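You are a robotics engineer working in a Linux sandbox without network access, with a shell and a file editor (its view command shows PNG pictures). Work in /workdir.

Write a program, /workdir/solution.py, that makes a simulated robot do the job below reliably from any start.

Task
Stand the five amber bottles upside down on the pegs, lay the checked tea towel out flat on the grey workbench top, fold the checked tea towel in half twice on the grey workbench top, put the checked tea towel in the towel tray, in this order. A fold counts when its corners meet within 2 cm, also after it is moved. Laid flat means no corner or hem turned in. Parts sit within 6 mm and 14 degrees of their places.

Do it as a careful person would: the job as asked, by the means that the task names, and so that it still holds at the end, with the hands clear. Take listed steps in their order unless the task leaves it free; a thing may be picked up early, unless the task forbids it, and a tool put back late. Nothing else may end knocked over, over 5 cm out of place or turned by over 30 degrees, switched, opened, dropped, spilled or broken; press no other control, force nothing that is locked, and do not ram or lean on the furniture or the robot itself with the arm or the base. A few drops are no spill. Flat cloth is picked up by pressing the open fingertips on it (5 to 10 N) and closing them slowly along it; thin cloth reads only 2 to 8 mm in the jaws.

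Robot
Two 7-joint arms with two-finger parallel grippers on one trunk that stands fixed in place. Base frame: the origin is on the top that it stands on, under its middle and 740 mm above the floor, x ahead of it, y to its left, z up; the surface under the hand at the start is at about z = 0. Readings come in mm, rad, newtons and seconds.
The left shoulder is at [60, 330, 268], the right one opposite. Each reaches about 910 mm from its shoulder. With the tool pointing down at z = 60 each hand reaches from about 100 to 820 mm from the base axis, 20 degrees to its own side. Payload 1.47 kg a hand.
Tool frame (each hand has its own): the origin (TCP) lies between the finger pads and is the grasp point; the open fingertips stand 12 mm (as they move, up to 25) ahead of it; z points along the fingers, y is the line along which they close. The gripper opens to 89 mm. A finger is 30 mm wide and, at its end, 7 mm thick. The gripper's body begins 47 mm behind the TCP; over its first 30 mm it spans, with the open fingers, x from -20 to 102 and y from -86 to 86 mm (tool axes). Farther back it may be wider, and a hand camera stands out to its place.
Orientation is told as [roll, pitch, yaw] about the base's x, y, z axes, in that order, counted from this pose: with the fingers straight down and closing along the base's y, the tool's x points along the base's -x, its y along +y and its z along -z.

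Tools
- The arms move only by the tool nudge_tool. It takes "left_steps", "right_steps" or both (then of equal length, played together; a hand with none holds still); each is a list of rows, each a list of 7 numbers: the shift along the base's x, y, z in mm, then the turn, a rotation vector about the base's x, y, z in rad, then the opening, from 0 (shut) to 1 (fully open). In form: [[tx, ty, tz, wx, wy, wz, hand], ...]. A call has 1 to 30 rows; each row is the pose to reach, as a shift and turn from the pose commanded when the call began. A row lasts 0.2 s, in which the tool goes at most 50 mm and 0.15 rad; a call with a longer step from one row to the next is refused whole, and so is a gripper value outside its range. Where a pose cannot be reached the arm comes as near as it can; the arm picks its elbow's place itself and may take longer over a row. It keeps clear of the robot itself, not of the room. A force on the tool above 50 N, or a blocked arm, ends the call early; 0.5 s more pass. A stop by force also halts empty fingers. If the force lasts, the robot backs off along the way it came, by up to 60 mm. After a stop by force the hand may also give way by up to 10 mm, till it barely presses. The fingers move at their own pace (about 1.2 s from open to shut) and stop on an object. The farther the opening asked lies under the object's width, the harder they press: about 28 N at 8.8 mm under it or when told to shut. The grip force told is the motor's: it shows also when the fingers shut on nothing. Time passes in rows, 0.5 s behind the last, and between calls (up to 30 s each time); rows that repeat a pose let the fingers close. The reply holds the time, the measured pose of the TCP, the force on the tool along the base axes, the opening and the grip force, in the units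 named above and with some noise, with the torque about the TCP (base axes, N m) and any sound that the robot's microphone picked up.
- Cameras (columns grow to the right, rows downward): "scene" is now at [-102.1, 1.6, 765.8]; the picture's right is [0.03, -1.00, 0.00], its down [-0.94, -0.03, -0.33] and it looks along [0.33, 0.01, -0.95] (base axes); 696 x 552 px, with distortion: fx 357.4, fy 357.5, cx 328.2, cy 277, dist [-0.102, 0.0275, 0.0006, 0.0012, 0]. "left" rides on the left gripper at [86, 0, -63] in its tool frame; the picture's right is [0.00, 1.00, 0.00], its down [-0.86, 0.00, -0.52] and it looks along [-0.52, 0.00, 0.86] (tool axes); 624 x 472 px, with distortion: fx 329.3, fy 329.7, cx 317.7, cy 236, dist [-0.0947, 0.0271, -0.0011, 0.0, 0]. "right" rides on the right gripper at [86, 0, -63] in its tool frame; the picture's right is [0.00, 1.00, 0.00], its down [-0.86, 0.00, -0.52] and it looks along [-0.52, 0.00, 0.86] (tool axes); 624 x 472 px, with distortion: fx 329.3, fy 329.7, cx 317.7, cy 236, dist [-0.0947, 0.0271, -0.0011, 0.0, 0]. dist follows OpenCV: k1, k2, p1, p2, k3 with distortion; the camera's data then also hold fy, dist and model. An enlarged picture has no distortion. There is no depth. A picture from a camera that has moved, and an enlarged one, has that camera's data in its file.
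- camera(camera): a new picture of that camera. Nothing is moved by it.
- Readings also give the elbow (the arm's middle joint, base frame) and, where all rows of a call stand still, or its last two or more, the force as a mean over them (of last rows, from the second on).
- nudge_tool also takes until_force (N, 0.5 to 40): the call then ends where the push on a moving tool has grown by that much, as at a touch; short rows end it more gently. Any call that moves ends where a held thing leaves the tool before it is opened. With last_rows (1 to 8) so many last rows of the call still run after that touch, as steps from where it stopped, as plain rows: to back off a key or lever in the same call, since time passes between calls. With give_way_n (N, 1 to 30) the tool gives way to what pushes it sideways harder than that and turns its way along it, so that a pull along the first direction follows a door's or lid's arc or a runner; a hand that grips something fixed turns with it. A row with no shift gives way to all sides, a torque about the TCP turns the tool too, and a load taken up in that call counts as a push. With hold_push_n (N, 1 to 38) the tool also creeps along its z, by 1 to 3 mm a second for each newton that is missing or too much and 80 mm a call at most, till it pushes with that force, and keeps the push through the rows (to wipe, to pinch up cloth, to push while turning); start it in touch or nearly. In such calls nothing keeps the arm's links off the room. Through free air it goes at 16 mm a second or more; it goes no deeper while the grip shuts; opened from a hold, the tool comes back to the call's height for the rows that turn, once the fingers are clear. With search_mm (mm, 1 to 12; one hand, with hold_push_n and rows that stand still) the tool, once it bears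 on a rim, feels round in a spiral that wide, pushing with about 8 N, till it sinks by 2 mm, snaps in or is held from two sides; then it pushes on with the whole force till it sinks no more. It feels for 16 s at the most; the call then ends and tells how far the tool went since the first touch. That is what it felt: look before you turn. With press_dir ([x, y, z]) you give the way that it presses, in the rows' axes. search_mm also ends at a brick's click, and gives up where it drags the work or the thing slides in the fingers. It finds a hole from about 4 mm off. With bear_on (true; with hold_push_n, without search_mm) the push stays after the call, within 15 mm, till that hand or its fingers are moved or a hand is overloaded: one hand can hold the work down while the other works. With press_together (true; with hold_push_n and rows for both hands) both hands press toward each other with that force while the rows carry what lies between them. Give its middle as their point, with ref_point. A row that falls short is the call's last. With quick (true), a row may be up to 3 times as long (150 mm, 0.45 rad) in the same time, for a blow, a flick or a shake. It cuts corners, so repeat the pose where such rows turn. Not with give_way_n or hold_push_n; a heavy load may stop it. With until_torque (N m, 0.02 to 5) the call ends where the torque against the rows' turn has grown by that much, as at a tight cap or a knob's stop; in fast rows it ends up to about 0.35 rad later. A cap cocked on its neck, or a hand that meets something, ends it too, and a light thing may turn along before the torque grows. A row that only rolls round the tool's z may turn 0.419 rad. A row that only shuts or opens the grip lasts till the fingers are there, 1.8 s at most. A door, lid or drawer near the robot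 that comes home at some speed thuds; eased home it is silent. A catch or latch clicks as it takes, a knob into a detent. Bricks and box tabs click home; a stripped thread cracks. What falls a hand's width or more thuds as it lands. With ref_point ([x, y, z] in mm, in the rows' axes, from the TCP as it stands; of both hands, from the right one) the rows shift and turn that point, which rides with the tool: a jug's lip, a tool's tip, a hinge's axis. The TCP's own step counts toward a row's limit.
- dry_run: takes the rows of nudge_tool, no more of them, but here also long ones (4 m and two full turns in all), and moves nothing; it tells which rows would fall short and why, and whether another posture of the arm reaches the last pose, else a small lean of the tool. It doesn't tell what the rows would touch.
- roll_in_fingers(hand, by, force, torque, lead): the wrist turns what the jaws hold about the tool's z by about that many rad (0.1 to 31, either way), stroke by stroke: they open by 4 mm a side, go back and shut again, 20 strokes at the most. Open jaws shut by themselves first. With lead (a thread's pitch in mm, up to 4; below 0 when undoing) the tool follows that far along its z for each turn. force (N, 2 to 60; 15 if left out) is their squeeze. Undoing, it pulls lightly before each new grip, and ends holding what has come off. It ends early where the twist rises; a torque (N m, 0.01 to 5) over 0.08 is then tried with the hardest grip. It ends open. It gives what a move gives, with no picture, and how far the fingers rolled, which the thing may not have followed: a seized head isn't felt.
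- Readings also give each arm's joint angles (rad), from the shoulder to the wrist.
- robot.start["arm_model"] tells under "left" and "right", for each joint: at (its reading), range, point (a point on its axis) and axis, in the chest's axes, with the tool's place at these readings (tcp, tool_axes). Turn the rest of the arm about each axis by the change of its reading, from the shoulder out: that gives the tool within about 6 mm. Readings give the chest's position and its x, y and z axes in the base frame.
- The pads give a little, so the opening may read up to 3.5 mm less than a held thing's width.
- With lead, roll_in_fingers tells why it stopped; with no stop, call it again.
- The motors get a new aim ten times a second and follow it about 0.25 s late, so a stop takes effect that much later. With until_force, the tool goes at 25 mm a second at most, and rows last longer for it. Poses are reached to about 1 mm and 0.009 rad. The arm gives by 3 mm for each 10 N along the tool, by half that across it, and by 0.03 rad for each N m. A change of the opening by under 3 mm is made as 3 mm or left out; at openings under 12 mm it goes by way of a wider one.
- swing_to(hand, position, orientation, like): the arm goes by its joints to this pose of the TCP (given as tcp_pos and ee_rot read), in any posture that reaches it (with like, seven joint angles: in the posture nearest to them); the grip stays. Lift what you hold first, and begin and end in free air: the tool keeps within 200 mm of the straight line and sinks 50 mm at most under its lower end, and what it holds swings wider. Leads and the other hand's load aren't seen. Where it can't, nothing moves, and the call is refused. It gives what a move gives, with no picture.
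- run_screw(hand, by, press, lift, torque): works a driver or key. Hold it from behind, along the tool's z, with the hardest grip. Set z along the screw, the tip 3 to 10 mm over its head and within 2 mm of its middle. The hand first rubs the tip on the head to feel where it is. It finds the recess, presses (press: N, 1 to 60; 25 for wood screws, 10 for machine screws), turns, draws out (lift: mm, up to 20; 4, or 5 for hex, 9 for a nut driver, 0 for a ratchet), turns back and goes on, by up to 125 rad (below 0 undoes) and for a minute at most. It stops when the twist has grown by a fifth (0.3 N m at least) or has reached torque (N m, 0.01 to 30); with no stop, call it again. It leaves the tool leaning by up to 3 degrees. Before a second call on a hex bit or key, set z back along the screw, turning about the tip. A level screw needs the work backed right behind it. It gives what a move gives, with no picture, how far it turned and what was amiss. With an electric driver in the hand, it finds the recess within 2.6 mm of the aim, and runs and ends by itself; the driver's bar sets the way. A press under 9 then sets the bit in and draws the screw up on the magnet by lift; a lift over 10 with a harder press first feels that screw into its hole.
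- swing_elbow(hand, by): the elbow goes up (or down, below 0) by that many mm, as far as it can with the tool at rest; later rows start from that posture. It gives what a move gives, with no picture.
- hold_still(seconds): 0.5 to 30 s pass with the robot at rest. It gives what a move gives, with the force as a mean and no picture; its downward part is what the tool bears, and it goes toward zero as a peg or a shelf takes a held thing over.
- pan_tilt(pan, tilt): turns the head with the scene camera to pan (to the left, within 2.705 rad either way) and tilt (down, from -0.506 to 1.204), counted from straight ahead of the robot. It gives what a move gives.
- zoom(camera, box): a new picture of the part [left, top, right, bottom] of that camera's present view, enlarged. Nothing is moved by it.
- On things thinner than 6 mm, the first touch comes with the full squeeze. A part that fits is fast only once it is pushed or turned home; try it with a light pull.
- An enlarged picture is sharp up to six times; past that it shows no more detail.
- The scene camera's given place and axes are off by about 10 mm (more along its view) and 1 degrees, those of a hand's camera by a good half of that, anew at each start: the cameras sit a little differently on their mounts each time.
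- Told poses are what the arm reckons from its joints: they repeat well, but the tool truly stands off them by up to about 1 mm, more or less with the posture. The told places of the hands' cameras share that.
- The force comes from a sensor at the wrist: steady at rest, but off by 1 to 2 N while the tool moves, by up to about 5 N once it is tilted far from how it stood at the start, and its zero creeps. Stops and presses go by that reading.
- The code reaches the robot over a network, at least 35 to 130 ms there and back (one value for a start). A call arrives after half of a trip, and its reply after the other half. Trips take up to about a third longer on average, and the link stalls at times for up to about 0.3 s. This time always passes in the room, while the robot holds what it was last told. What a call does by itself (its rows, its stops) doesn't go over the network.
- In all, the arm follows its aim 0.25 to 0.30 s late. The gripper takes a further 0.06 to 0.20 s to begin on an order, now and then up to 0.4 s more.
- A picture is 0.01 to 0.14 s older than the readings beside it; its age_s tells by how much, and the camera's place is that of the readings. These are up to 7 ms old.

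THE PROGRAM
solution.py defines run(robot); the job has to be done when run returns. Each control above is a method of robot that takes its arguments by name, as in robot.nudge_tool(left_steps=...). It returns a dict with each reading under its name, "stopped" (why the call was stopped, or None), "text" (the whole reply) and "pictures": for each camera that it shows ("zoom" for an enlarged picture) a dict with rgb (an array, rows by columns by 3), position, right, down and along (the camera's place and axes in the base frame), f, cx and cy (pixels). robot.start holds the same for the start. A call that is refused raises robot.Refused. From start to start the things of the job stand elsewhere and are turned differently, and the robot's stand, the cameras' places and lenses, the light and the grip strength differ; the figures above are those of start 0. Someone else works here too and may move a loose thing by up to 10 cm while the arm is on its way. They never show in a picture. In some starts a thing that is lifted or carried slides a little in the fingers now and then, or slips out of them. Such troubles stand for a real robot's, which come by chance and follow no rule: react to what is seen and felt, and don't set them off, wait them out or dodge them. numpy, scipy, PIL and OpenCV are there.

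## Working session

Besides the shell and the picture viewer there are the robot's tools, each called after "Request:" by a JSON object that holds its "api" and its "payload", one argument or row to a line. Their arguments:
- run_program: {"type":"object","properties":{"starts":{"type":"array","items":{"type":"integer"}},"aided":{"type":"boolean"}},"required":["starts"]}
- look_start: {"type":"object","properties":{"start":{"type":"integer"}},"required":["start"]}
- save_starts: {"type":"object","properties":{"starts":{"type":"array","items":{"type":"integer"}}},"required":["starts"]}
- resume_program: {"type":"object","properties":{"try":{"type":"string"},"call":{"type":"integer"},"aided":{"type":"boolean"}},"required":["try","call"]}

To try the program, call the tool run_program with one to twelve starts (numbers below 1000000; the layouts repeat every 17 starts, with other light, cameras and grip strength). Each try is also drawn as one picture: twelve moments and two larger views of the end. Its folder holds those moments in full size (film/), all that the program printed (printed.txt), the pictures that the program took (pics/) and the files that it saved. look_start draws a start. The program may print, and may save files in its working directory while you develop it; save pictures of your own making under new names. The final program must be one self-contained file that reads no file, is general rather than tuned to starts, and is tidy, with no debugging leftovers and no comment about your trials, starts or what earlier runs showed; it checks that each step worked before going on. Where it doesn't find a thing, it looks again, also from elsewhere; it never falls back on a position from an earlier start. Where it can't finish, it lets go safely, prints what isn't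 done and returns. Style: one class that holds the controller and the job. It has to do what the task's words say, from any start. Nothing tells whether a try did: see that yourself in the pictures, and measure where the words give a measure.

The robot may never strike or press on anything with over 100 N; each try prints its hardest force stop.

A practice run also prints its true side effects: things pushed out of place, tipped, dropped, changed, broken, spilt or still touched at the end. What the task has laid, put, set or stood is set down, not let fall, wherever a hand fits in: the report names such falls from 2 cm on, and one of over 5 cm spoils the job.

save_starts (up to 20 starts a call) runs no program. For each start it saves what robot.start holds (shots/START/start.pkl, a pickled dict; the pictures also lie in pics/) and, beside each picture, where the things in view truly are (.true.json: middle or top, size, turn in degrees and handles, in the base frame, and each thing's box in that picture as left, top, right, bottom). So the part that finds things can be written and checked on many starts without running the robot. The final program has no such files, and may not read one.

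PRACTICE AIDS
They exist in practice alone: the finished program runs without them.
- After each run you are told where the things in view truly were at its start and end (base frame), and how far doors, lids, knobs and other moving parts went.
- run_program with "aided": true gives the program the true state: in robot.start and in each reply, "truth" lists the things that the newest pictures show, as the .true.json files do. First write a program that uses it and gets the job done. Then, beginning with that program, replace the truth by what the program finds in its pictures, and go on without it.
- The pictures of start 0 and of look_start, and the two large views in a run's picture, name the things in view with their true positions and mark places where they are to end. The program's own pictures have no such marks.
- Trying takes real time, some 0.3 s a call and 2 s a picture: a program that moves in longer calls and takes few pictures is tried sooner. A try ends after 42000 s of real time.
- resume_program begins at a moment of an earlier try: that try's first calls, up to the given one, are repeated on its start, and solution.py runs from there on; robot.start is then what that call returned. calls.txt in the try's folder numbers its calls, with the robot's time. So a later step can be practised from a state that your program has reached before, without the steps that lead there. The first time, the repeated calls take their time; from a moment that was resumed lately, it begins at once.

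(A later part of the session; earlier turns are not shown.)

```bash
cd /workdir; cat dev/base.py; cat dev/e7.py
```

```text
import time, pickle
import numpy as np, cv2
from scipy.spatial.transform import Rotation as Rot
DOWN = np.diag([-1.0, 1.0, -1.0])
BASE = {'left': np.array([60., 330.]), 'right': np.array([60., -330.])}
def ori(yaw=0.0, pitch=0.0, roll=0.0):
    return Rot.from_euler('xyz', [roll, pitch, yaw]).as_matrix() @ DOWN
def azim(h, p):
    d = np.asarray(p[:2]) - BASE[h]; return np.arctan2(d[1], d[0])
def split(R):
    """R = tilt * ori(yaw)"""
    z = R[:, 2]; ax = np.cross([0, 0, -1.], z); n = np.linalg.norm(ax)
    tilt = ax / n * np.arctan2(n, -z[2]) if n > 1e-9 else np.zeros(3)
    M = Rot.from_rotvec(-tilt).as_matrix() @ R @ DOWN
    return tilt, np.arctan2(M[1, 0], M[0, 0])
def join(tilt, yaw): return Rot.from_rotvec(tilt).as_matrix() @ ori(yaw)
def lean(yaw, direction, angle):
    """fingers lean so that they point toward `direction` (xy) by angle"""
    d = np.array([direction[0], direction[1], 0.]); d /= np.linalg.norm(d)
    return join(np.cross([0, 0, -1.], d) * angle, yaw)
def lead(w): return np.interp(w, [0, 20, 40, 55, 70, 80, 89], [25, 25.3, 24.5, 22.5, 19.3, 16, 12])
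class B:
    def __init__(s, robot):
        s.r = robot; s.last = robot.start; s.n = 0; s.truth = robot.start.get('truth', [])
        s.g = {h: (lambda w: 0.0 if w < 14 else min(1.0, w / 88.8))(s.last[h + '_gripper_width']) for h in ('left', 'right')}
        s.log = []
    def pose(s, h):
        return np.array(s.last[h + '_tcp_pos'], float), Rot.from_euler('xyz', s.last[h + '_ee_rot']).as_matrix() @ DOWN
    def note(s, rep):
        if 'left_tcp_pos' in rep: s.last = rep
        if rep.get('pictures') and 'truth' in rep: s.truth = rep['truth']
        return rep
    def rows(s, kw={}, **rows):
        t = time.time()
        rep = s.note(s.r.nudge_tool(**{h + '_steps': [[float(v) for v in r] for r in y] for h, y in rows.items()}, **kw))
        for h, y in rows.items(): s.g[h] = y[-1][6]
        s.n += 1
        s.log.append('#%d %d rows t=%.1f real %.0f %s %s' % (s.n, len(y), rep['time'], time.time() - t, (rep['stopped'] or '')[:160], {h[0]: (rep[h + '_tcp_pos'], rep[h + '_ee_rot'], rep[h + '_ft_force'], rep[h + '_gripper_width'], rep[h + '_elbow'], rep[h + '_joint angles']) for h in rows}))
        return rep
    def path(s, step=45, turn=0.14, tail=0, kw={}, **ways):
        """ways: hand=[(p,R,g), ...] equal counts"""
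        cur = {}; seq = {h: [] for h in ways}
        for h in ways:
            p, R = s.pose(h); t, y = split(R); j7 = s.last[h + '_joint angles'][6]
            ref = np.pi + (j7 if h == 'left' else -j7 - 0.2)
            rel = ref + (y - azim(h, p) - ref + np.pi) % (2 * np.pi) - np.pi
            cur[h] = (p, t, rel + azim(h, p), s.g[h])
        for k in range(len(next(iter(ways.values())))):
            n = 1; nxt = {}
            for h in ways:
                p, R, g = ways[h][k]; p0, t0, y0, g0 = cur[h]
                p = p0 if p is None else np.array(p, float)
                if R is None: t, y = t0, y0
                else:
                    t, y = split(R); y = (y - azim(h, p)) % (2 * np.pi) + azim(h, p)
                nxt[h] = (p, t, y, g0 if g is None else g)
                n = max(n, int(np.ceil(np.linalg.norm(p - p0) / step)), int(np.ceil(np.hypot(np.linalg.norm(t - t0), y - y0) / turn)))
            for h in ways:
                for i in range(1, n + 1):
                    p, t, y = [a + (b - a) * i / n for a, b in zip(cur[h][:3], nxt[h][:3])]
                    seq[h].append((p, join(t, y), nxt[h][3]))
            cur = nxt
        for h in ways: seq[h] += [seq[h][-1]] * tail
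        N = len(seq[h]); org = {h: s.pose(h) for h in ways}
        for k in range(0, N, 30):
            rep = s.rows(kw, **{h: [[*(p - org[h][0]), *Rot.from_matrix(R @ org[h][1].T).as_rotvec(), g] for p, R, g in seq[h][k:k + 30]] for h in ways})
            if rep['stopped']: break
            org = {h: seq[h][min(k + 29, N - 1)][:2] for h in ways}
        return rep
    def move(s, step=45, turn=0.14, tail=0, kw={}, **goals):
        return s.path(step, turn, tail, kw, **{h: [g] for h, g in goals.items()})
    def cam(s, c):
        s.n += 1; return s.note(s.r.camera(camera=c))['pictures'][c]
    def zoom(s, c, box):
        s.n += 1; return s.note(s.r.zoom(camera=c, box=box))['pictures']['zoom']
    def wait(s, t): s.n += 1; s.note(s.r.hold_still(seconds=t))
    def thing(s, name, key='centre'):
        for t in s.truth:
            if name in t['name'] and key in t: return t
    def corners(s):
        return np.array(s.thing('checked')['own_corners'])
    def say(s, *a):
        t = ' '.join(str(x) for x in a); s.log.append(t); print(t)
    def tw(s, tag=''):
        t = s.thing('checked')
        s.say('#%d t=%.0f' % (s.n, s.last['time']), tag, None if t is None else (np.array(t['own_corners']).astype(int).tolist(), t.get('lies_open'), t.get('top_z'), {k: v for k, v in t.items() if k not in ('own_corners', 'lies_open', 'top_z', 'corners', 'name', 'centre', 'box')} or ''), 'w', s.last['left_gripper_width'], s.last['right_gripper_width'])
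    def pinch(s, f=7, n=4, **hands):
        """hands: h=(xy, yaw, w)"""
        s.path(tail=1, **{h: [([*xy, 110], ori(yaw), w / 88.8), ([*xy, lead(w) + 8], None, None)] for h, (xy, yaw, w) in hands.items()})
        s.rows(kw=dict(hold_push_n=f), **{h: [[0, 0, 0, 0, 0, 0, w / 88.8]] * 4 + [[0, 0, 0, 0, 0, 0, w / 88.8 * (1 - (i + 1) / n)] for i in range(n)] for h, (xy, yaw, w) in hands.items()})
    def shot(s, tag='', wide=False):
        if wide: s.cam('scene')
        else:
            c = s.r.start['pictures']['scene']; uv = []
            for p in ([40, -130, 0], [40, 330, 0], [560, -130, 0], [560, 330, 0]):
                d = np.array(p) - c['position']; uv.append([c['cx'] + c['f'] * d @ c['right'] / (d @ c['along']), c['cy'] + c['f'] * d @ c['down'] / (d @ c['along'])])
            uv = np.array(uv); s.zoom('scene', [int(v) for v in (*uv.min(0), *uv.max(0))])
        s.tw(tag)
    def start_no(s):
        racks = [(277,-320),(242,-357),(308,-229),(264,-240),(242,-185),(228,-278),(248,-208),(299,-253),(240,-384),(281,-339),(226,-207),(240,-349),(369,-359),(227,-244),(292,-387),(237,-182),(256,-252)]
        return int(np.argmin(np.linalg.norm(np.array(racks) - s.thing('rack')['centre'][:2], axis=1)))
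def run(robot):
    b = B(robot)
    try: job(b)
    finally: open('log.txt', 'w').write('\n'.join(b.log) + '\n')
def unit(v): v = np.array(v, float); return v / np.linalg.norm(v)
def ang(v): return np.arctan2(v[1], v[0])
def vec(a): return np.array([np.cos(a), np.sin(a)])
def pick_yaw(h, p, closing, prefer=np.pi):
    """yaw with closing axis along `closing`, nearest to relative yaw `prefer`"""
    c = [ang(closing) + k * np.pi / 2 for k in (1, -1)]
    return min(c, key=lambda y: abs((y - azim(h, p)) % (2 * np.pi) - prefer))
def stretch(b, most, relax=5):
    d = unit(b.pose('left')[0] - b.pose('right')[0]); s0 = np.linalg.norm(b.pose('left')[0] - b.pose('right')[0])
    n = int(np.ceil((most - s0) / 2 / 6))
    b.rows(kw=dict(until_force=3), left=[[*(d * 6 * (i + 1)), 0, 0, 0, 0] for i in range(n)], right=[[*(-d * 6 * (i + 1)), 0, 0, 0, 0] for i in range(n)])
    s = np.linalg.norm(b.pose('left')[0] - b.pose('right')[0]); b.say('span', round(s), b.last['left_ft_force'], b.last['right_ft_force'])
    return s - relax
def yaw_of(b, h): return split(b.pose(h)[1])[1]
SG = {'left': 1, 'right': -1}
def other(h): return 'left' if h == 'right' else 'right'
def tip_pinch(b, h, c, bs, w, out, off):
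    p = c[:2] + bs * (w / 2 - out); y = pick_yaw(h, p, bs, 1.8 if h == 'left' else 4.5); off[h] = y - ang(bs)
    b.move(**{h: ([*p, 200], ori(y), w / 88.8)})
    b.pinch(n=3, **{h: (p, y, w)})
    b.cam(h); b.tw('pinched ' + h)
def job(b):
    k = b.start_no(); c = b.corners()
    i = [13, 9, 5, 3, 2, 7].index(k)
    w, out = [(50, 0), (65, 0), (80, 0), (50, -12), (65, -12), (65, 10)][i]; yc = 80
    b.say('w', w, 'out', out); off = {}
    b.move(left=([420, 330, 300], ori(1.57), 1))
    b.pinch(n=3, right=([296, -5], -0.47, 70)); off['right'] = -0.47 - ang([0.45, 0.89])
    b.path(right=[([296, 20, 200], None, 0), ([300, 130, 560], lean(-0.9, [0.46, 0.89], 0.8), 0)], tail=5)
    b.path(step=30, right=[([320, 115, 510], None, 0), ([540, -70, 280], lean(-0.9, [0.9, 0.4], 0.2), 0)])
    b.shot('tip'); c = b.corners()
    tip_pinch(b, 'left', c[2], unit(b.pose('right')[0][:2] - c[2][:2]), w, out, off)
    Rl, Rr = ori(-np.pi / 2 + off['left'] + 0.4), ori(np.pi / 2 + off['right'] - 0.4)
    b.path(left=[(b.pose('left')[0] + [0, 0, 100], None, 0), ([420, 290, 400], Rl, 0)], right=[(b.pose('right')[0] + [0, 0, 50], None, 0), ([420, -110, 400], Rr, 0)], step=40)
    s = stretch(b, 560, 12)
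    b.shot('diag', True); c = b.corners()
    j = 1 if c[1][2] < c[3][2] else 3
    mid = (b.pose('left')[0][1] + b.pose('right')[0][1]) / 2; m = yc - (c[j][1] - mid)
    drop = 400 - c[j][2]
    b.path(step=30, **{h: [([340, m + SG[h] * s / 2, drop + 10], None, 0), ([550, m + SG[h] * s / 2, 90], None, 0)] for h in SG})
    b.shot('laid')
```

```bash
cd /workdir; cat dev/kin.py; cat dev/mock.py; cat dev/mont.py
```

```text
import numpy as np, pickle
from scipy.spatial.transform import Rotation as Rot
class Arm:
    def __init__(s, m, chest):
        s.at = np.array(m['at']); s.lim = np.array(m['range']); s.pt = np.array(m['point']) + chest; s.ax = np.array(m['axis'])
        s.ax /= np.linalg.norm(s.ax, axis=1)[:, None]
        s.tcp = np.array(m['tcp']) + chest; s.R = Rot.from_matrix(np.array(m['tool_axes']).T).as_matrix()
    def fk(s, q):
        R = np.eye(3); t = np.zeros(3); P = []; A = []
        for p, a, d in zip(s.pt, s.ax, q - s.at):
            P.append(R @ p + t); A.append(R @ a)
            K = np.array([[0, -a[2], a[1]], [a[2], 0, -a[0]], [-a[1], a[0], 0]]); M = np.eye(3) + np.sin(d) * K + (1 - np.cos(d)) * K @ K
            t = R @ (p - M @ p) + t; R = R @ M
        return R @ s.tcp + t, R @ s.R, np.array(P), np.array(A)
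    def ik(s, q, p, R, W=np.ones(7)):
        q = np.array(q, float)
        for i in range(60):
            t, M, P, A = s.fk(q)
            e = np.r_[(p - t) / 300, Rot.from_matrix(R @ M.T).as_rotvec()]
            if np.abs(e).max() < 1e-3: break
            J = np.vstack([np.cross(A, t - P).T / 300, A.T]) * W
            free = np.ones(7)
            for _ in range(2):
                Jf = J * free
                d = W * free * (Jf.T @ np.linalg.solve(Jf @ Jf.T + 1e-3 * np.eye(6), e))
                hit = ((q + d < s.lim[:, 0] + .02) & (d < 0)) | ((q + d > s.lim[:, 1] - .02) & (d > 0))
                if not hit.any(): break
                free[hit] = 0
            q = np.clip(q + d * min(1, 0.1 / np.abs(d).max()), s.lim[:, 0], s.lim[:, 1])
        return q, np.linalg.norm(e[:3]) * 300, np.linalg.norm(e[3:])
def seg_dist(a, b, c, d):
    t = np.linspace(0, 1, 9)[:, None]
    return np.linalg.norm((a + (b - a) * t)[:, None] - (c + (d - c) * t)[None], axis=2).min()
def caps(arm, q):
    t, R, P, A = arm.fk(q); z = R[:, 2]; x = R[:, 0]; y = R[:, 1]
    return [('fing', t + 15 * z, t - 40 * z, 30), ('link', t - 55 * z - 45 * y, t - 55 * z + 45 * y, 25), ('body', t - 85 * z, t - 240 * z, 52), ('cam', t + 86 * x - 63 * z, t + 40 * x - 130 * z, 22), ('wrist', t - 247 * z, P[5], 60), ('fore', P[5], P[3], 60), ('upper', P[3], P[1], 60), ('base', P[1] * [1, 1, 0], P[1], 60)]
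class Mock:
    """kinematics only"""
    class Refused(Exception): pass
    def __init__(s, k, verbose=True):
        s.start = pickle.load(open(f'/workdir/shots/{k}/start.pkl', 'rb')); s.v = verbose
        import json; s.truth = json.load(open(f'/workdir/shots/{k}/pics/000_scene.true.json'))['things']; s.start['truth'] = s.truth
        s.arm = {h: Arm(s.start['arm_model'][h], np.array(s.start['chest position'])) for h in ('left', 'right')}
        s.q = {h: np.array(s.start[h + '_joint angles']) for h in s.arm}; s.w = {h: 88.8 for h in s.arm}; s.t = 0; s.n = 0
    def rep(s, **k):
        r = dict(stopped=None, text='', time=s.t, pictures={}, truth=s.truth)
        for h in s.arm:
            t, R, P, A = s.arm[h].fk(s.q[h])
            r.update({h + '_tcp_pos': t.round(1).tolist(), h + '_ee_rot': Rot.from_matrix(R @ np.diag([-1., 1, -1])).as_euler('xyz').round(3).tolist(), h + '_ft_force': [0, 0, 0], h + '_gripper_width': s.w[h], h + '_elbow': P[3].round().tolist(), h + '_joint angles': s.q[h].round(3).tolist()})
        r.update(k); return r
    def nudge_tool(s, left_steps=None, right_steps=None, **kw):
        s.n += 1; rows = {h: r for h, r in (('left', left_steps), ('right', right_steps)) if r}; org = {h: s.arm[h].fk(s.q[h])[:2] for h in rows}
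        notes = {}; gap = (1e9,); eb = 1e9
        for i in range(len(next(iter(rows.values())))):
            for h in rows:
                r = np.array(rows[h][i]); pr = np.array(rows[h][i - 1]) if i else np.zeros(7)
                if np.linalg.norm(r[:3] - pr[:3]) > (150 if kw.get('quick') else 50) or (Rot.from_rotvec(r[3:6]) * Rot.from_rotvec(pr[3:6]).inv()).magnitude() > 0.15: notes['STEP'] = i
                q0 = s.q[h]; s.q[h], ep, er = s.arm[h].ik(s.q[h], org[h][0] + r[:3], Rot.from_rotvec(r[3:6]).as_matrix() @ org[h][1]); s.w[h] = max(3, r[6] * 88.8)
                if ep > 2 or er > .02: notes.setdefault('SHORT ' + h, (i, round(ep), round(er, 2)))
                if np.abs(s.q[h] - q0).max() > 0.45: notes.setdefault('FAST ' + h, i)
                if (np.minimum(s.q[h] - s.arm[h].lim[:, 0], s.arm[h].lim[:, 1] - s.q[h]) < 0.05).any(): notes.setdefault('LIMIT ' + h, (i, int(np.argmin(np.minimum(s.q[h] - s.arm[h].lim[:, 0], s.arm[h].lim[:, 1] - s.q[h]))) + 1))
                eb = min(eb, s.arm[h].fk(s.q[h])[2][3][0])
            gap = min(gap, min((round(seg_dist(a[1], a[2], b[1], b[2]) - a[3] - b[3]), a[0], b[0]) for a in caps(s.arm['left'], s.q['left']) for b in caps(s.arm['right'], s.q['right'])))
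            s.t += 0.2
        s.t += 0.6; r = s.rep()
        if gap[0] < 25: notes['GAP'] = gap
        if eb < -85: notes['ELBOW'] = round(eb)
        if s.v or notes: print(s.n, notes, {h[0]: (np.round(r[h + '_tcp_pos']).astype(int).tolist(), np.round(r[h + '_elbow']).astype(int).tolist(), np.round(r[h + '_joint angles'], 2).tolist()) for h in rows})
        return r
    def camera(s, camera): s.n += 1; return s.rep(pictures={camera: s.start['pictures'][camera]})
    def zoom(s, camera, box): s.n += 1; return s.rep(pictures={'zoom': s.start['pictures'][camera]})
    def hold_still(s, seconds): s.n += 1; return s.rep()
    def pan_tilt(s, **k): s.n += 1; return s.rep()
import sys, os; sys.path.insert(0, '/workdir/dev'); from kin import *
g = {}; exec(open(sys.argv[1]).read(), g); os.chdir('/tmp')
for k in sys.argv[3:]: g['run'](Mock(int(k), sys.argv[2] == 'v'))
import sys
from PIL import Image, ImageDraw
out, cols, w = sys.argv[1], int(sys.argv[2]), int(sys.argv[3]); fs = sys.argv[4:]
ims = [Image.open(f).convert('RGB') for f in fs]
ims = [i.resize((w, int(i.height * w / i.width)), Image.LANCZOS) for i in ims]
h = max(i.height for i in ims); rows = (len(ims) + cols - 1) // cols
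M = Image.new('RGB', (w * cols, h * rows))
for k, (i, f) in enumerate(zip(ims, fs)):
    ImageDraw.Draw(i).text((3, 3), '/'.join(f.split('/')[-3:]).replace('pics/', '').replace('runs/', '').replace('.png', ''), fill='yellow', font_size=13, stroke_width=1, stroke_fill='black'); M.paste(i, ((k % cols) * w, (k // cols) * h))
M.save(out)
```

View /workdir/start0/pics/000_scene.png

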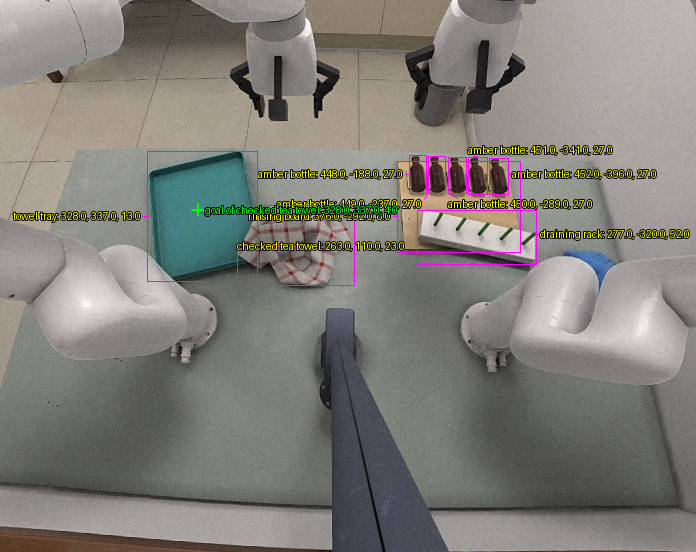

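Request:
{"api": "run_program", "payload": {
  "starts": [13,9,5,3,2,7],
  "aided": true
}}

```text
start 13: the program ran to its end; ended at 42 s after 15 calls; force stops 0; side effects: tea towel is still touched; picture: runs/009_start13/film.png
truly, at the start (base frame, mm): draining rack middle [227.0, -244.0, 52.0], turned -95.0 degrees; amber bottle middle [378.0, -404.0, 27.0], turned 82.0 degrees; amber bottle middle [386.0, -350.0, 27.0], turned 82.0 degrees; amber bottle middle [393.0, -298.0, 27.0], turned 82.0 degrees; amber bottle middle [401.0, -247.0, 27.0], turned 82.0 degrees; amber bottle middle [407.0, -198.0, 27.0], turned 82.0 degrees; checked tea towel middle [261.0, 110.0, 19.0], its own corners [[270.0, -32.0, 1.0], [325.0, 89.0, 2.0], [210.0, 199.0, 1.0], [190.0, 66.0, 1.0]], 27% lying open; grey workbench top top [123.0, 28.0, 0.0], turned 90.0 degrees; towel tray top [345.0, 426.0, 4.0], turned 91.0 degrees; rinsing board middle [320.0, -289.0, 8.0], turned 82.0 degrees; towel tray middle [345.0, 426.0, 13.0], turned 91.0 degrees
truly, at the end (base frame, mm): draining rack middle [227.0, -244.0, 52.0], turned -95.0 degrees; amber bottle middle [378.0, -404.0, 27.0], turned 82.0 degrees; amber bottle middle [386.0, -350.0, 27.0], turned 82.0 degrees; amber bottle middle [393.0, -298.0, 27.0], turned 82.0 degrees; amber bottle middle [401.0, -247.0, 27.0], turned 82.0 degrees; amber bottle middle [407.0, -198.0, 27.0], turned 82.0 degrees; checked tea towel middle [518.0, 14.0, 26.0], its own corners [[549.0, -234.0, 68.0], [376.0, 88.0, 1.0], [547.0, 241.0, 64.0], [418.0, -58.0, 4.0]], 46% lying open; grey workbench top top [123.0, 28.0, 0.0], turned 90.0 degrees; towel tray top [345.0, 426.0, 4.0], turned 91.0 degrees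; rinsing board middle [320.0, -289.0, 8.0], turned 82.0 degrees; towel tray middle [345.0, 426.0, 13.0], turned 91.0 degrees
w 50 out 0
#6 t=21 tip ([[543, -67, 259], [394, -2, 1], [339, 224, 1], [509, -87, 4]], 0.27, 275.0, '') w 88.7 2.9
#10 t=33 pinched left ([[542, -67, 258], [391, -4, 1], [354, 203, 1], [507, -92, 4]], 0.25, 275.0, '') w 3.6 2.9
span 490 [-0.1, -2.8, -0.4] [0.1, 2.7, -0.3]
#13 t=38 diag ([[418, -155, 380], [438, 166, 150], [415, 334, 370], [423, 22, 172]], 0.16, 396.0, '') w 3.6 2.9
#15 t=42 laid ([[549, -234, 68], [376, 88, 1], [547, 241, 64], [418, -58, 4]], 0.46, 85.0, '') w 3.6 2.9

start 9: the program ran to its end; ended at 44 s after 15 calls; force stops 0; side effects: tea towel is still touched; picture: runs/009_start9/film.png
truly, at the start (base frame, mm): draining rack middle [281.0, -339.0, 52.0], turned 104.0 degrees; amber bottle middle [456.0, -404.0, 27.0], turned 94.0 degrees; amber bottle middle [452.0, -349.0, 27.0], turned 94.0 degrees; amber bottle middle [448.0, -297.0, 27.0], turned 94.0 degrees; amber bottle middle [444.0, -245.0, 27.0], turned 94.0 degrees; amber bottle middle [441.0, -196.0, 27.0], turned 94.0 degrees; checked tea towel middle [261.0, 110.0, 19.0], its own corners [[270.0, -32.0, 1.0], [325.0, 89.0, 2.0], [210.0, 199.0, 1.0], [190.0, 66.0, 1.0]], 27% lying open; grey workbench top top [123.0, 28.0, 0.0], turned 90.0 degrees; towel tray top [347.0, 418.0, 4.0], turned 92.0 degrees; rinsing board middle [374.0, -304.0, 8.0], turned 94.0 degrees
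truly, at the end (base frame, mm): draining rack middle [281.0, -339.0, 52.0], turned 104.0 degrees; amber bottle middle [456.0, -404.0, 27.0], turned 94.0 degrees; amber bottle middle [452.0, -349.0, 27.0], turned 94.0 degrees; amber bottle middle [448.0, -297.0, 27.0], turned 94.0 degrees; amber bottle middle [444.0, -245.0, 27.0], turned 94.0 degrees; amber bottle middle [441.0, -196.0, 27.0], turned 94.0 degrees; checked tea towel middle [520.0, 18.0, 26.0], its own corners [[547.0, -224.0, 74.0], [423.0, 92.0, 1.0], [550.0, 238.0, 65.0], [365.0, -33.0, 1.0]], 45% lying open; grey workbench top top [123.0, 28.0, 0.0], turned 90.0 degrees; towel tray top [347.0, 418.0, 4.0], turned 92.0 degrees; rinsing board middle [374.0, -304.0, 8.0], turned 94.0 degrees; towel tray middle [347.0, 418.0, 13.0], turned 92.0 degrees
w 65 out 0
#6 t=22 tip ([[541, -67, 264], [474, 10, 1], [359, 218, 1], [474, -110, 1]], 0.25, 278.0, '') w 88.9 2.8
#10 t=34 pinched left ([[541, -67, 264], [466, 12, 1], [378, 190, 2], [480, -100, 1]], 0.25, 279.0, '') w 3.5 2.8
span 472 [-0.1, -2.9, -0.4] [-0.3, 2.8, 0.0]
#13 t=40 diag ([[417, -145, 385], [452, 164, 152], [417, 327, 371], [423, 32, 166]], 0.16, 400.0, '') w 3.5 3.1
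#15 t=44 laid ([[547, -224, 74], [423, 92, 1], [550, 238, 65], [365, -33, 1]], 0.45, 91.0, '') w 3.5 2.8

start 5: the program ran to its end; ended at 39 s after 15 calls; force stops 0; side effects: tea towel is still touched; picture: runs/009_start5/film.png
truly, at the start (base frame, mm): draining rack middle [228.0, -278.0, 52.0], turned 76.0 degrees; amber bottle middle [409.0, -381.0, 27.0], turned 88.0 degrees; amber bottle middle [411.0, -326.0, 27.0], turned 88.0 degrees; amber bottle middle [413.0, -274.0, 27.0], turned 88.0 degrees; amber bottle middle [414.0, -222.0, 27.0], turned 88.0 degrees; amber bottle middle [416.0, -173.0, 27.0], turned 88.0 degrees; checked tea towel middle [261.0, 110.0, 19.0], its own corners [[270.0, -32.0, 1.0], [325.0, 89.0, 2.0], [210.0, 199.0, 1.0], [190.0, 66.0, 1.0]], 27% lying open; grey workbench top top [123.0, 28.0, 0.0], turned 90.0 degrees; towel tray top [348.0, 367.0, 4.0], turned 87.0 degrees; rinsing board middle [339.0, -273.0, 8.0], turned 88.0 degrees; towel tray middle [348.0, 367.0, 13.0], turned 87.0 degrees
truly, at the end (base frame, mm): draining rack middle [228.0, -278.0, 52.0], turned 76.0 degrees; amber bottle middle [409.0, -381.0, 27.0], turned 88.0 degrees; amber bottle middle [411.0, -326.0, 27.0], turned 88.0 degrees; amber bottle middle [413.0, -274.0, 27.0], turned 88.0 degrees; amber bottle middle [414.0, -222.0, 27.0], turned 88.0 degrees; amber bottle middle [416.0, -173.0, 27.0], turned 88.0 degrees; checked tea towel middle [522.0, 3.0, 29.0], its own corners [[548.0, -246.0, 70.0], [393.0, 86.0, 1.0], [549.0, 209.0, 64.0], [357.0, -49.0, 1.0]], 46% lying open; grey workbench top top [123.0, 28.0, 0.0], turned 90.0 degrees; towel tray top [348.0, 367.0, 4.0], turned 87.0 degrees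; rinsing board middle [339.0, -273.0, 8.0], turned 88.0 degrees; towel tray middle [348.0, 367.0, 13.0], turned 87.0 degrees
w 80 out 0
#6 t=21 tip ([[543, -68, 259], [411, 1, 1], [335, 225, 1], [517, -97, 7]], 0.26, 275.0, '') w 88.8 2.8
#10 t=30 pinched left ([[543, -67, 259], [379, 8, 1], [360, 192, 1], [511, -81, 4]], 0.24, 276.0, '') w 4.5 2.8
span 465 [-0.4, -2.9, -0.3] [0.0, 2.8, -0.2]
#13 t=36 diag ([[420, -142, 379], [441, 190, 164], [416, 325, 370], [421, 32, 170]], 0.17, 397.0, '') w 4.5 2.8
#15 t=39 laid ([[548, -246, 70], [393, 86, 1], [549, 209, 64], [357, -49, 1]], 0.46, 91.0, '') w 4.5 2.8

start 3: the program ran to its end; ended at 40 s after 15 calls; force stops 0; side effects: tea towel is still touched; picture: runs/009_start3/film.png
truly, at the start (base frame, mm): draining rack middle [264.0, -240.0, 52.0], turned 164.0 degrees; amber bottle middle [453.0, -377.0, 27.0], turned 87.0 degrees; amber bottle middle [456.0, -322.0, 27.0], turned 87.0 degrees; amber bottle middle [459.0, -270.0, 27.0], turned 87.0 degrees; amber bottle middle [462.0, -218.0, 27.0], turned 87.0 degrees; amber bottle middle [465.0, -169.0, 27.0], turned 87.0 degrees; checked tea towel middle [261.0, 110.0, 19.0], its own corners [[270.0, -32.0, 1.0], [325.0, 89.0, 2.0], [210.0, 199.0, 1.0], [190.0, 66.0, 1.0]], 27% lying open; grey workbench top top [123.0, 28.0, 0.0], turned 90.0 degrees; towel tray top [324.0, 399.0, 4.0], turned 91.0 degrees; rinsing board middle [385.0, -267.0, 8.0], turned 87.0 degrees; towel tray middle [324.0, 399.0, 13.0], turned 91.0 degrees
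truly, at the end (base frame, mm): draining rack middle [264.0, -240.0, 52.0], turned 164.0 degrees; amber bottle middle [453.0, -377.0, 27.0], turned 87.0 degrees; amber bottle middle [456.0, -322.0, 27.0], turned 87.0 degrees; amber bottle middle [459.0, -270.0, 27.0], turned 87.0 degrees; amber bottle middle [462.0, -218.0, 27.0], turned 87.0 degrees; amber bottle middle [465.0, -169.0, 27.0], turned 87.0 degrees; checked tea towel middle [520.0, 6.0, 27.0], its own corners [[550.0, -240.0, 70.0], [383.0, 84.0, 1.0], [543.0, 224.0, 53.0], [384.0, -58.0, 1.0]], 48% lying open; grey workbench top top [123.0, 28.0, 0.0], turned 90.0 degrees; towel tray top [324.0, 399.0, 4.0], turned 91.0 degrees; rinsing board middle [385.0, -267.0, 8.0], turned 87.0 degrees; towel tray middle [324.0, 399.0, 13.0], turned 91.0 degrees
w 50 out -12
#6 t=22 tip ([[543, -67, 259], [440, 19, 3], [351, 224, 1], [514, -87, 4]], 0.26, 275.0, '') w 88.9 2.9
#10 t=30 pinched left ([[543, -67, 259], [435, 24, 1], [362, 205, 1], [511, -75, 4]], 0.24, 275.0, '') w 2.9 2.9
span 469 [-0.1, -1.9, -0.2] [-0.1, 1.9, -0.1]
#13 t=36 diag ([[420, -143, 379], [445, 183, 151], [410, 333, 361], [425, 31, 170]], 0.17, 396.0, '') w 2.9 2.9
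#15 t=40 laid ([[550, -241, 70], [383, 84, 1], [543, 224, 53], [384, -58, 1]], 0.47, 87.0, '') w 2.9 2.9

start 2: the program ran to its end; ended at 41 s after 15 calls; force stops 0; side effects: tea towel is still touched; picture: runs/009_start2/film.png
truly, at the start (base frame, mm): draining rack middle [308.0, -229.0, 52.0], turned -98.0 degrees; amber bottle middle [415.0, -406.0, 27.0], turned 82.0 degrees; amber bottle middle [423.0, -351.0, 27.0], turned 82.0 degrees; amber bottle middle [431.0, -300.0, 27.0], turned 82.0 degrees; amber bottle middle [438.0, -248.0, 27.0], turned 82.0 degrees; amber bottle middle [445.0, -200.0, 27.0], turned 82.0 degrees; checked tea towel middle [261.0, 110.0, 19.0], its own corners [[270.0, -32.0, 1.0], [325.0, 89.0, 2.0], [211.0, 198.0, 1.0], [190.0, 63.0, 1.0]], 27% lying open; grey workbench top top [123.0, 28.0, 0.0], turned 90.0 degrees; towel tray top [348.0, 373.0, 4.0], turned 94.0 degrees; rinsing board middle [357.0, -290.0, 8.0], turned 82.0 degrees; towel tray middle [348.0, 373.0, 13.0], turned 94.0 degrees
truly, at the end (base frame, mm): draining rack middle [308.0, -229.0, 52.0], turned -98.0 degrees; amber bottle middle [423.0, -351.0, 27.0], turned 82.0 degrees; amber bottle middle [431.0, -300.0, 27.0], turned 82.0 degrees; amber bottle middle [438.0, -248.0, 27.0], turned 82.0 degrees; amber bottle middle [445.0, -200.0, 27.0], turned 82.0 degrees; checked tea towel middle [523.0, 167.0, 30.0], its own corners [[545.0, -66.0, 65.0], [416.0, 238.0, 3.0], [544.0, 388.0, 52.0], [347.0, 98.0, 1.0]], 48% lying open; grey workbench top top [123.0, 28.0, 0.0], turned 90.0 degrees; towel tray top [348.0, 373.0, 4.0], turned 94.0 degrees; towel tray middle [348.0, 373.0, 13.0], turned 94.0 degrees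; rinsing board middle [357.0, -290.0, 8.0], turned 82.0 degrees
w 65 out -12
#6 t=22 tip ([[541, -63, 257], [395, -21, 1], [322, 135, 3], [506, -53, 6]], 0.25, 277.0, '') w 88.8 2.7
#10 t=31 pinched left ([[541, -62, 256], [387, -25, 1], [349, 111, 1], [493, -38, 6]], 0.23, 277.0, '') w 2.7 2.7
span 462 [0.1, -3.0, -0.2] [0.1, 2.9, -0.3]
#13 t=37 diag ([[414, -138, 376], [459, 171, 174], [413, 327, 357], [423, 14, 159]], 0.23, 397.0, '') w 2.7 3.1
#15 t=41 laid ([[545, -66, 65], [416, 238, 3], [544, 388, 52], [347, 98, 1]], 0.48, 86.0, '') w 2.7 2.7

start 7: the program ran to its end; ended at 43 s after 15 calls; force stops 0; side effects: tea towel is still touched; picture: runs/009_start7/film.png
truly, at the start (base frame, mm): draining rack middle [299.0, -253.0, 52.0], turned 112.0 degrees; amber bottle middle [445.0, -392.0, 27.0], turned 96.0 degrees; amber bottle middle [440.0, -337.0, 27.0], turned 96.0 degrees; amber bottle middle [435.0, -285.0, 27.0], turned 96.0 degrees; amber bottle middle [430.0, -233.0, 27.0], turned 96.0 degrees; amber bottle middle [425.0, -185.0, 27.0], turned 96.0 degrees; checked tea towel middle [261.0, 110.0, 19.0], its own corners [[270.0, -32.0, 1.0], [325.0, 89.0, 2.0], [210.0, 199.0, 1.0], [190.0, 66.0, 1.0]], 27% lying open; grey workbench top top [123.0, 28.0, 0.0], turned 90.0 degrees; towel tray top [360.0, 373.0, 4.0], turned 87.0 degrees; rinsing board middle [361.0, -294.0, 8.0], turned 96.0 degrees; towel tray middle [360.0, 373.0, 13.0], turned 87.0 degrees
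truly, at the end (base frame, mm): draining rack middle [299.0, -253.0, 52.0], turned 112.0 degrees; amber bottle middle [445.0, -392.0, 27.0], turned 96.0 degrees; amber bottle middle [440.0, -337.0, 27.0], turned 96.0 degrees; amber bottle middle [435.0, -285.0, 27.0], turned 96.0 degrees; amber bottle middle [430.0, -233.0, 27.0], turned 96.0 degrees; amber bottle middle [425.0, -185.0, 27.0], turned 96.0 degrees; checked tea towel middle [522.0, 15.0, 26.0], its own corners [[547.0, -232.0, 75.0], [385.0, 86.0, 1.0], [550.0, 245.0, 68.0], [360.0, -37.0, 1.0]], 47% lying open; grey workbench top top [123.0, 28.0, 0.0], turned 90.0 degrees; towel tray top [360.0, 373.0, 4.0], turned 87.0 degrees; rinsing board middle [361.0, -294.0, 8.0], turned 96.0 degrees; towel tray middle [360.0, 373.0, 13.0], turned 87.0 degrees
w 65 out 10
#6 t=22 tip ([[540, -67, 265], [464, 3, 1], [322, 224, 1], [462, -117, 1]], 0.25, 280.0, '') w 88.8 2.8
#10 t=34 pinched left ([[540, -66, 265], [461, 10, 1], [337, 205, 4], [451, -107, 1]], 0.22, 280.0, '') w 3.2 2.8
span 489 [-0.3, -3.3, -0.3] [0.2, 3.2, -0.2]
#13 t=39 diag ([[418, -154, 385], [460, 164, 158], [417, 335, 374], [416, 26, 166]], 0.17, 400.0, '') w 2.8 3.6
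#15 t=43 laid ([[547, -232, 75], [385, 86, 1], [550, 245, 68], [360, -37, 1]], 0.47, 90.0, '') w 2.8 3.2
```

```bash
cd /workdir; ls runs/009_start13/pics runs/009_start13/film; cat runs/009_start13/log.txt | cut -c1-260; python3 dev/mont.py /tmp/m.png 3 600 $(for k in 13 9 5 3 2 7; do ls runs/009_start$k/pics/*_left.png | tail -1; done)
```

```text
runs/009_start13/film:
00_0s.png
01_6s.png
02_6s.png
03_13s.png
04_21s.png
05_21s.png
06_33s.png
07_33s.png
08_38s.png
09_38s.png
10_38s.png
11_42s.png

runs/009_start13/pics:
000_left.json
000_left.png
000_right.json
000_right.png
000_scene.json
000_scene.png
009_zoom.json
009_zoom.png
014_left.json
014_left.png
018_scene.json
018_scene.png
020_zoom.json
020_zoom.png
w 50 out 0
#1 12 rows t=3.0 real 9  {'l': ([420.5, 330.1, 300.0], [0.004, -0.002, 1.574], [0.1, -0.1, -0.1], 88.7, [-4.0, 364.9, 556.1], [0.316, -0.417, -0.26, 2.225, -0.11, 1.326, -1.464])}
#2 10 rows t=5.5 real 12  {'r': ([296.3, -5.2, 27.3], [0.002, 0.0, -0.471], [0.0, 0.1, 0.1], 69.9, [87.1, -222.1, 543.9], [1.604, 0.227, -0.627, 2.496, 0.291, 0.476, -1.941])}
#3 7 rows t=13.5 real 124  {'r': ([297.4, -2.6, 27.3], [0.01, 0.003, -0.466], [0.5, 1.8, 7.0], 3.2, [88.2, -221.0, 543.0], [1.587, 0.23, -0.609, 2.492, 0.304, 0.468, -1.957])}
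#4 18 rows t=17.6 real 52  {'r': ([298.8, 126.8, 555.8], [0.737, 0.299, -0.786], [-0.7, 0.9, -2.5], 2.9, [81.0, -387.9, 559.0], [1.597, -0.361, -0.384, 1.785, -0.241, 0.915, -0.991])}
#5 15 rows t=21.2 real 37  {'r': ([540.4, -69.6, 280.1], [0.202, -0.052, -0.906], [0.2, 0.2, -0.2], 2.9, [112.1, -270.2, 554.9], [1.443, 0.129, -0.988, 1.862, 0.113, 1.002, -1.82])}
#6 t=21 tip ([[543, -67, 259], [394, -2, 1], [339, 224, 1], [509, -87, 4]], 0.27, 275.0, '') w 88.7 2.9
#7 7 rows t=23.2 real 19  {'l': ([351.8, 202.9, 199.2], [-0.002, 0.005, 0.595], [0.0, -0.4, -0.2], 50.0, [-12.0, 394.0, 549.9], [0.618, -0.501, -0.195, 2.588, -0.101, 1.052, -2.049])}
#8 5 rows t=24.8 real 14  {'l': ([353.9, 203.8, 31.3], [0.0, -0.003, 0.607], [-0.6, -0.2, -0.8], 50.0, [97.0, 318.1, 563.0], [0.646, -0.051, -0.246, 2.789, -0.04, 0.4, -2.098])}
#9 7 rows t=32.7 real 74  {'l': ([355.9, 203.9, 26.4], [-0.005, -0.009, 0.605], [0.4, 0.5, 6.8], 3.6, [101.8, 314.0, 561.9], [0.644, -0.026, -0.244, 2.789, -0.028, 0.368, -2.11])}
#10 t=33 pinched left ([[542, -67, 258], [391, -4, 1], [354, 203, 1], [507, -92, 4]], 0.25, 275.0, '') w 3.6 2.9
#11 11 rows t=35.5 real 25  {'l': ([418.4, 290.7, 396.6], [0.005, 0.007, 0.403], [-0.1, -0.5, -0.4], 3.6, [14.0, 382.9, 556.9], [0.588, -0.394, -0.361, 1.913, -0.136, 1.607, -2.489]), 'r': ([419.0, -109.4, 400.5], [0.003, -0.003, -0.398], [-0.1, 0.6, -0.4], 2.
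#12 14 rows t=38.3 real 25 stopped in row 9 (left hand): the force on the tool changed by as much as was asked; the commanded pose now lies on the row's line, as far along as the tool got {'l': ([418.1, 334.5, 395.9], [0.002, 0.009, 0.398], [-0.1, -2.8, -0.4],
span 490 [-0.1, -2.8, -0.4] [0.1, 2.7, -0.3]
#13 t=38 diag ([[418, -155, 380], [438, 166, 150], [415, 334, 370], [423, 22, 172]], 0.16, 396.0, '') w 3.6 2.9
#14 17 rows t=42.4 real 43  {'l': ([550.0, 242.0, 90.0], [0.003, 0.009, 0.398], [0.3, -1.8, -0.1], 3.6, [186.0, 277.1, 531.8], [0.539, 0.309, -0.375, 2.098, 0.162, 0.771, -2.683]), 'r': ([550.2, -234.6, 89.0], [0.002, 0.003, -0.401], [0.1, 1.1, -0.2], 2.9, [21
#15 t=42 laid ([[549, -234, 68], [376, 88, 1], [547, 241, 64], [418, -58, 4]], 0.46, 85.0, '') w 3.6 2.9
```

View /workdir/runs/009_start13/film.png

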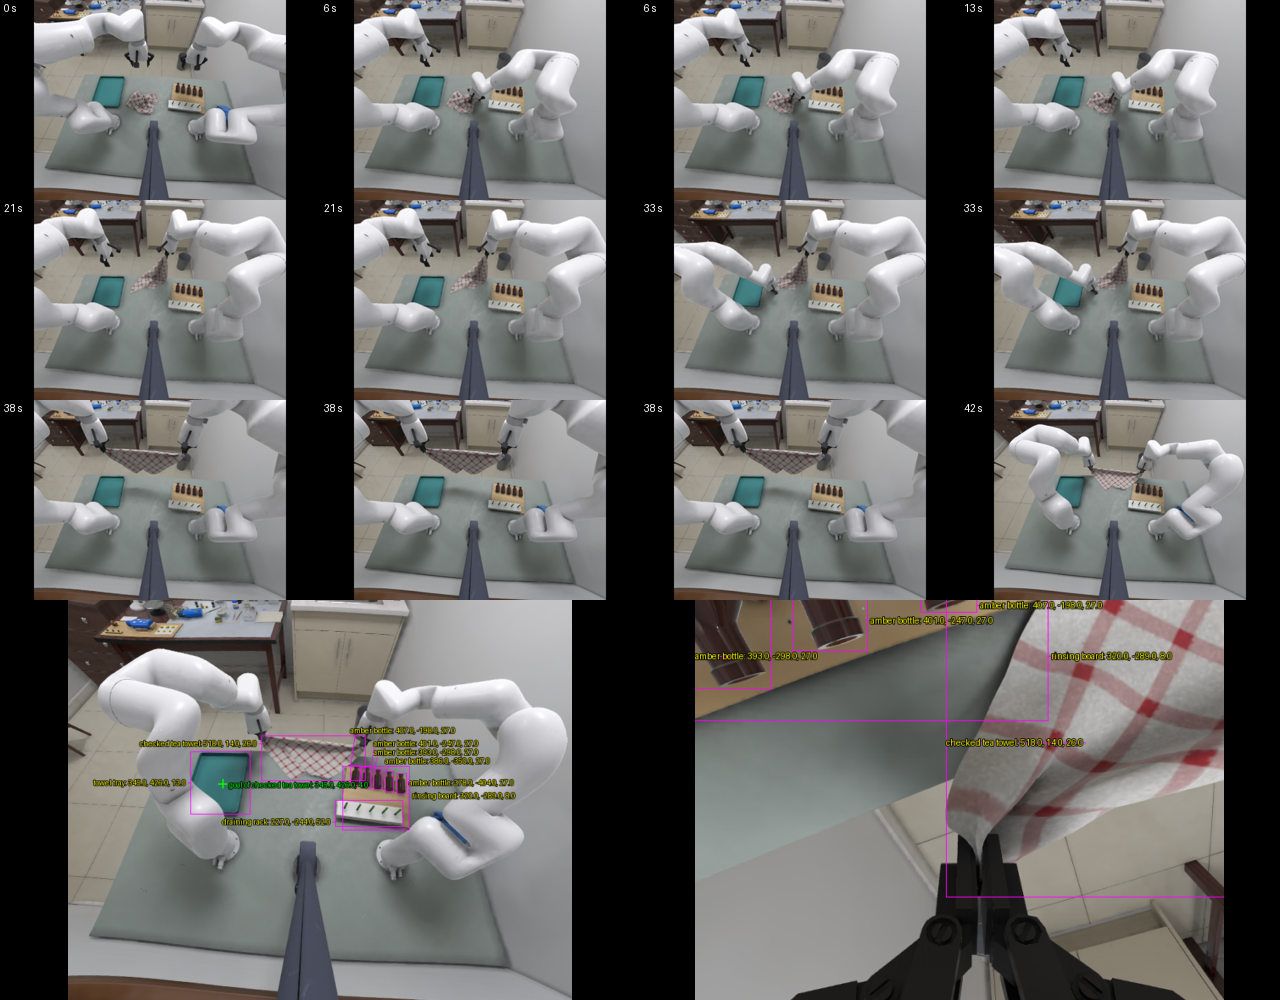

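```bash
cd /workdir; python3 dev/mont.py /tmp/m2.png 3 600 $(for k in 13 9 5 3 2 7; do ls runs/009_start$k/pics/*_zoom.png | tail -1; done); python3 dev/mont.py /tmp/m3.png 3 600 $(for k in 13 9 5 3 2 7; do ls runs/009_start$k/pics/*_zoom.png | head -1; done)
```

```text
(no output)
```

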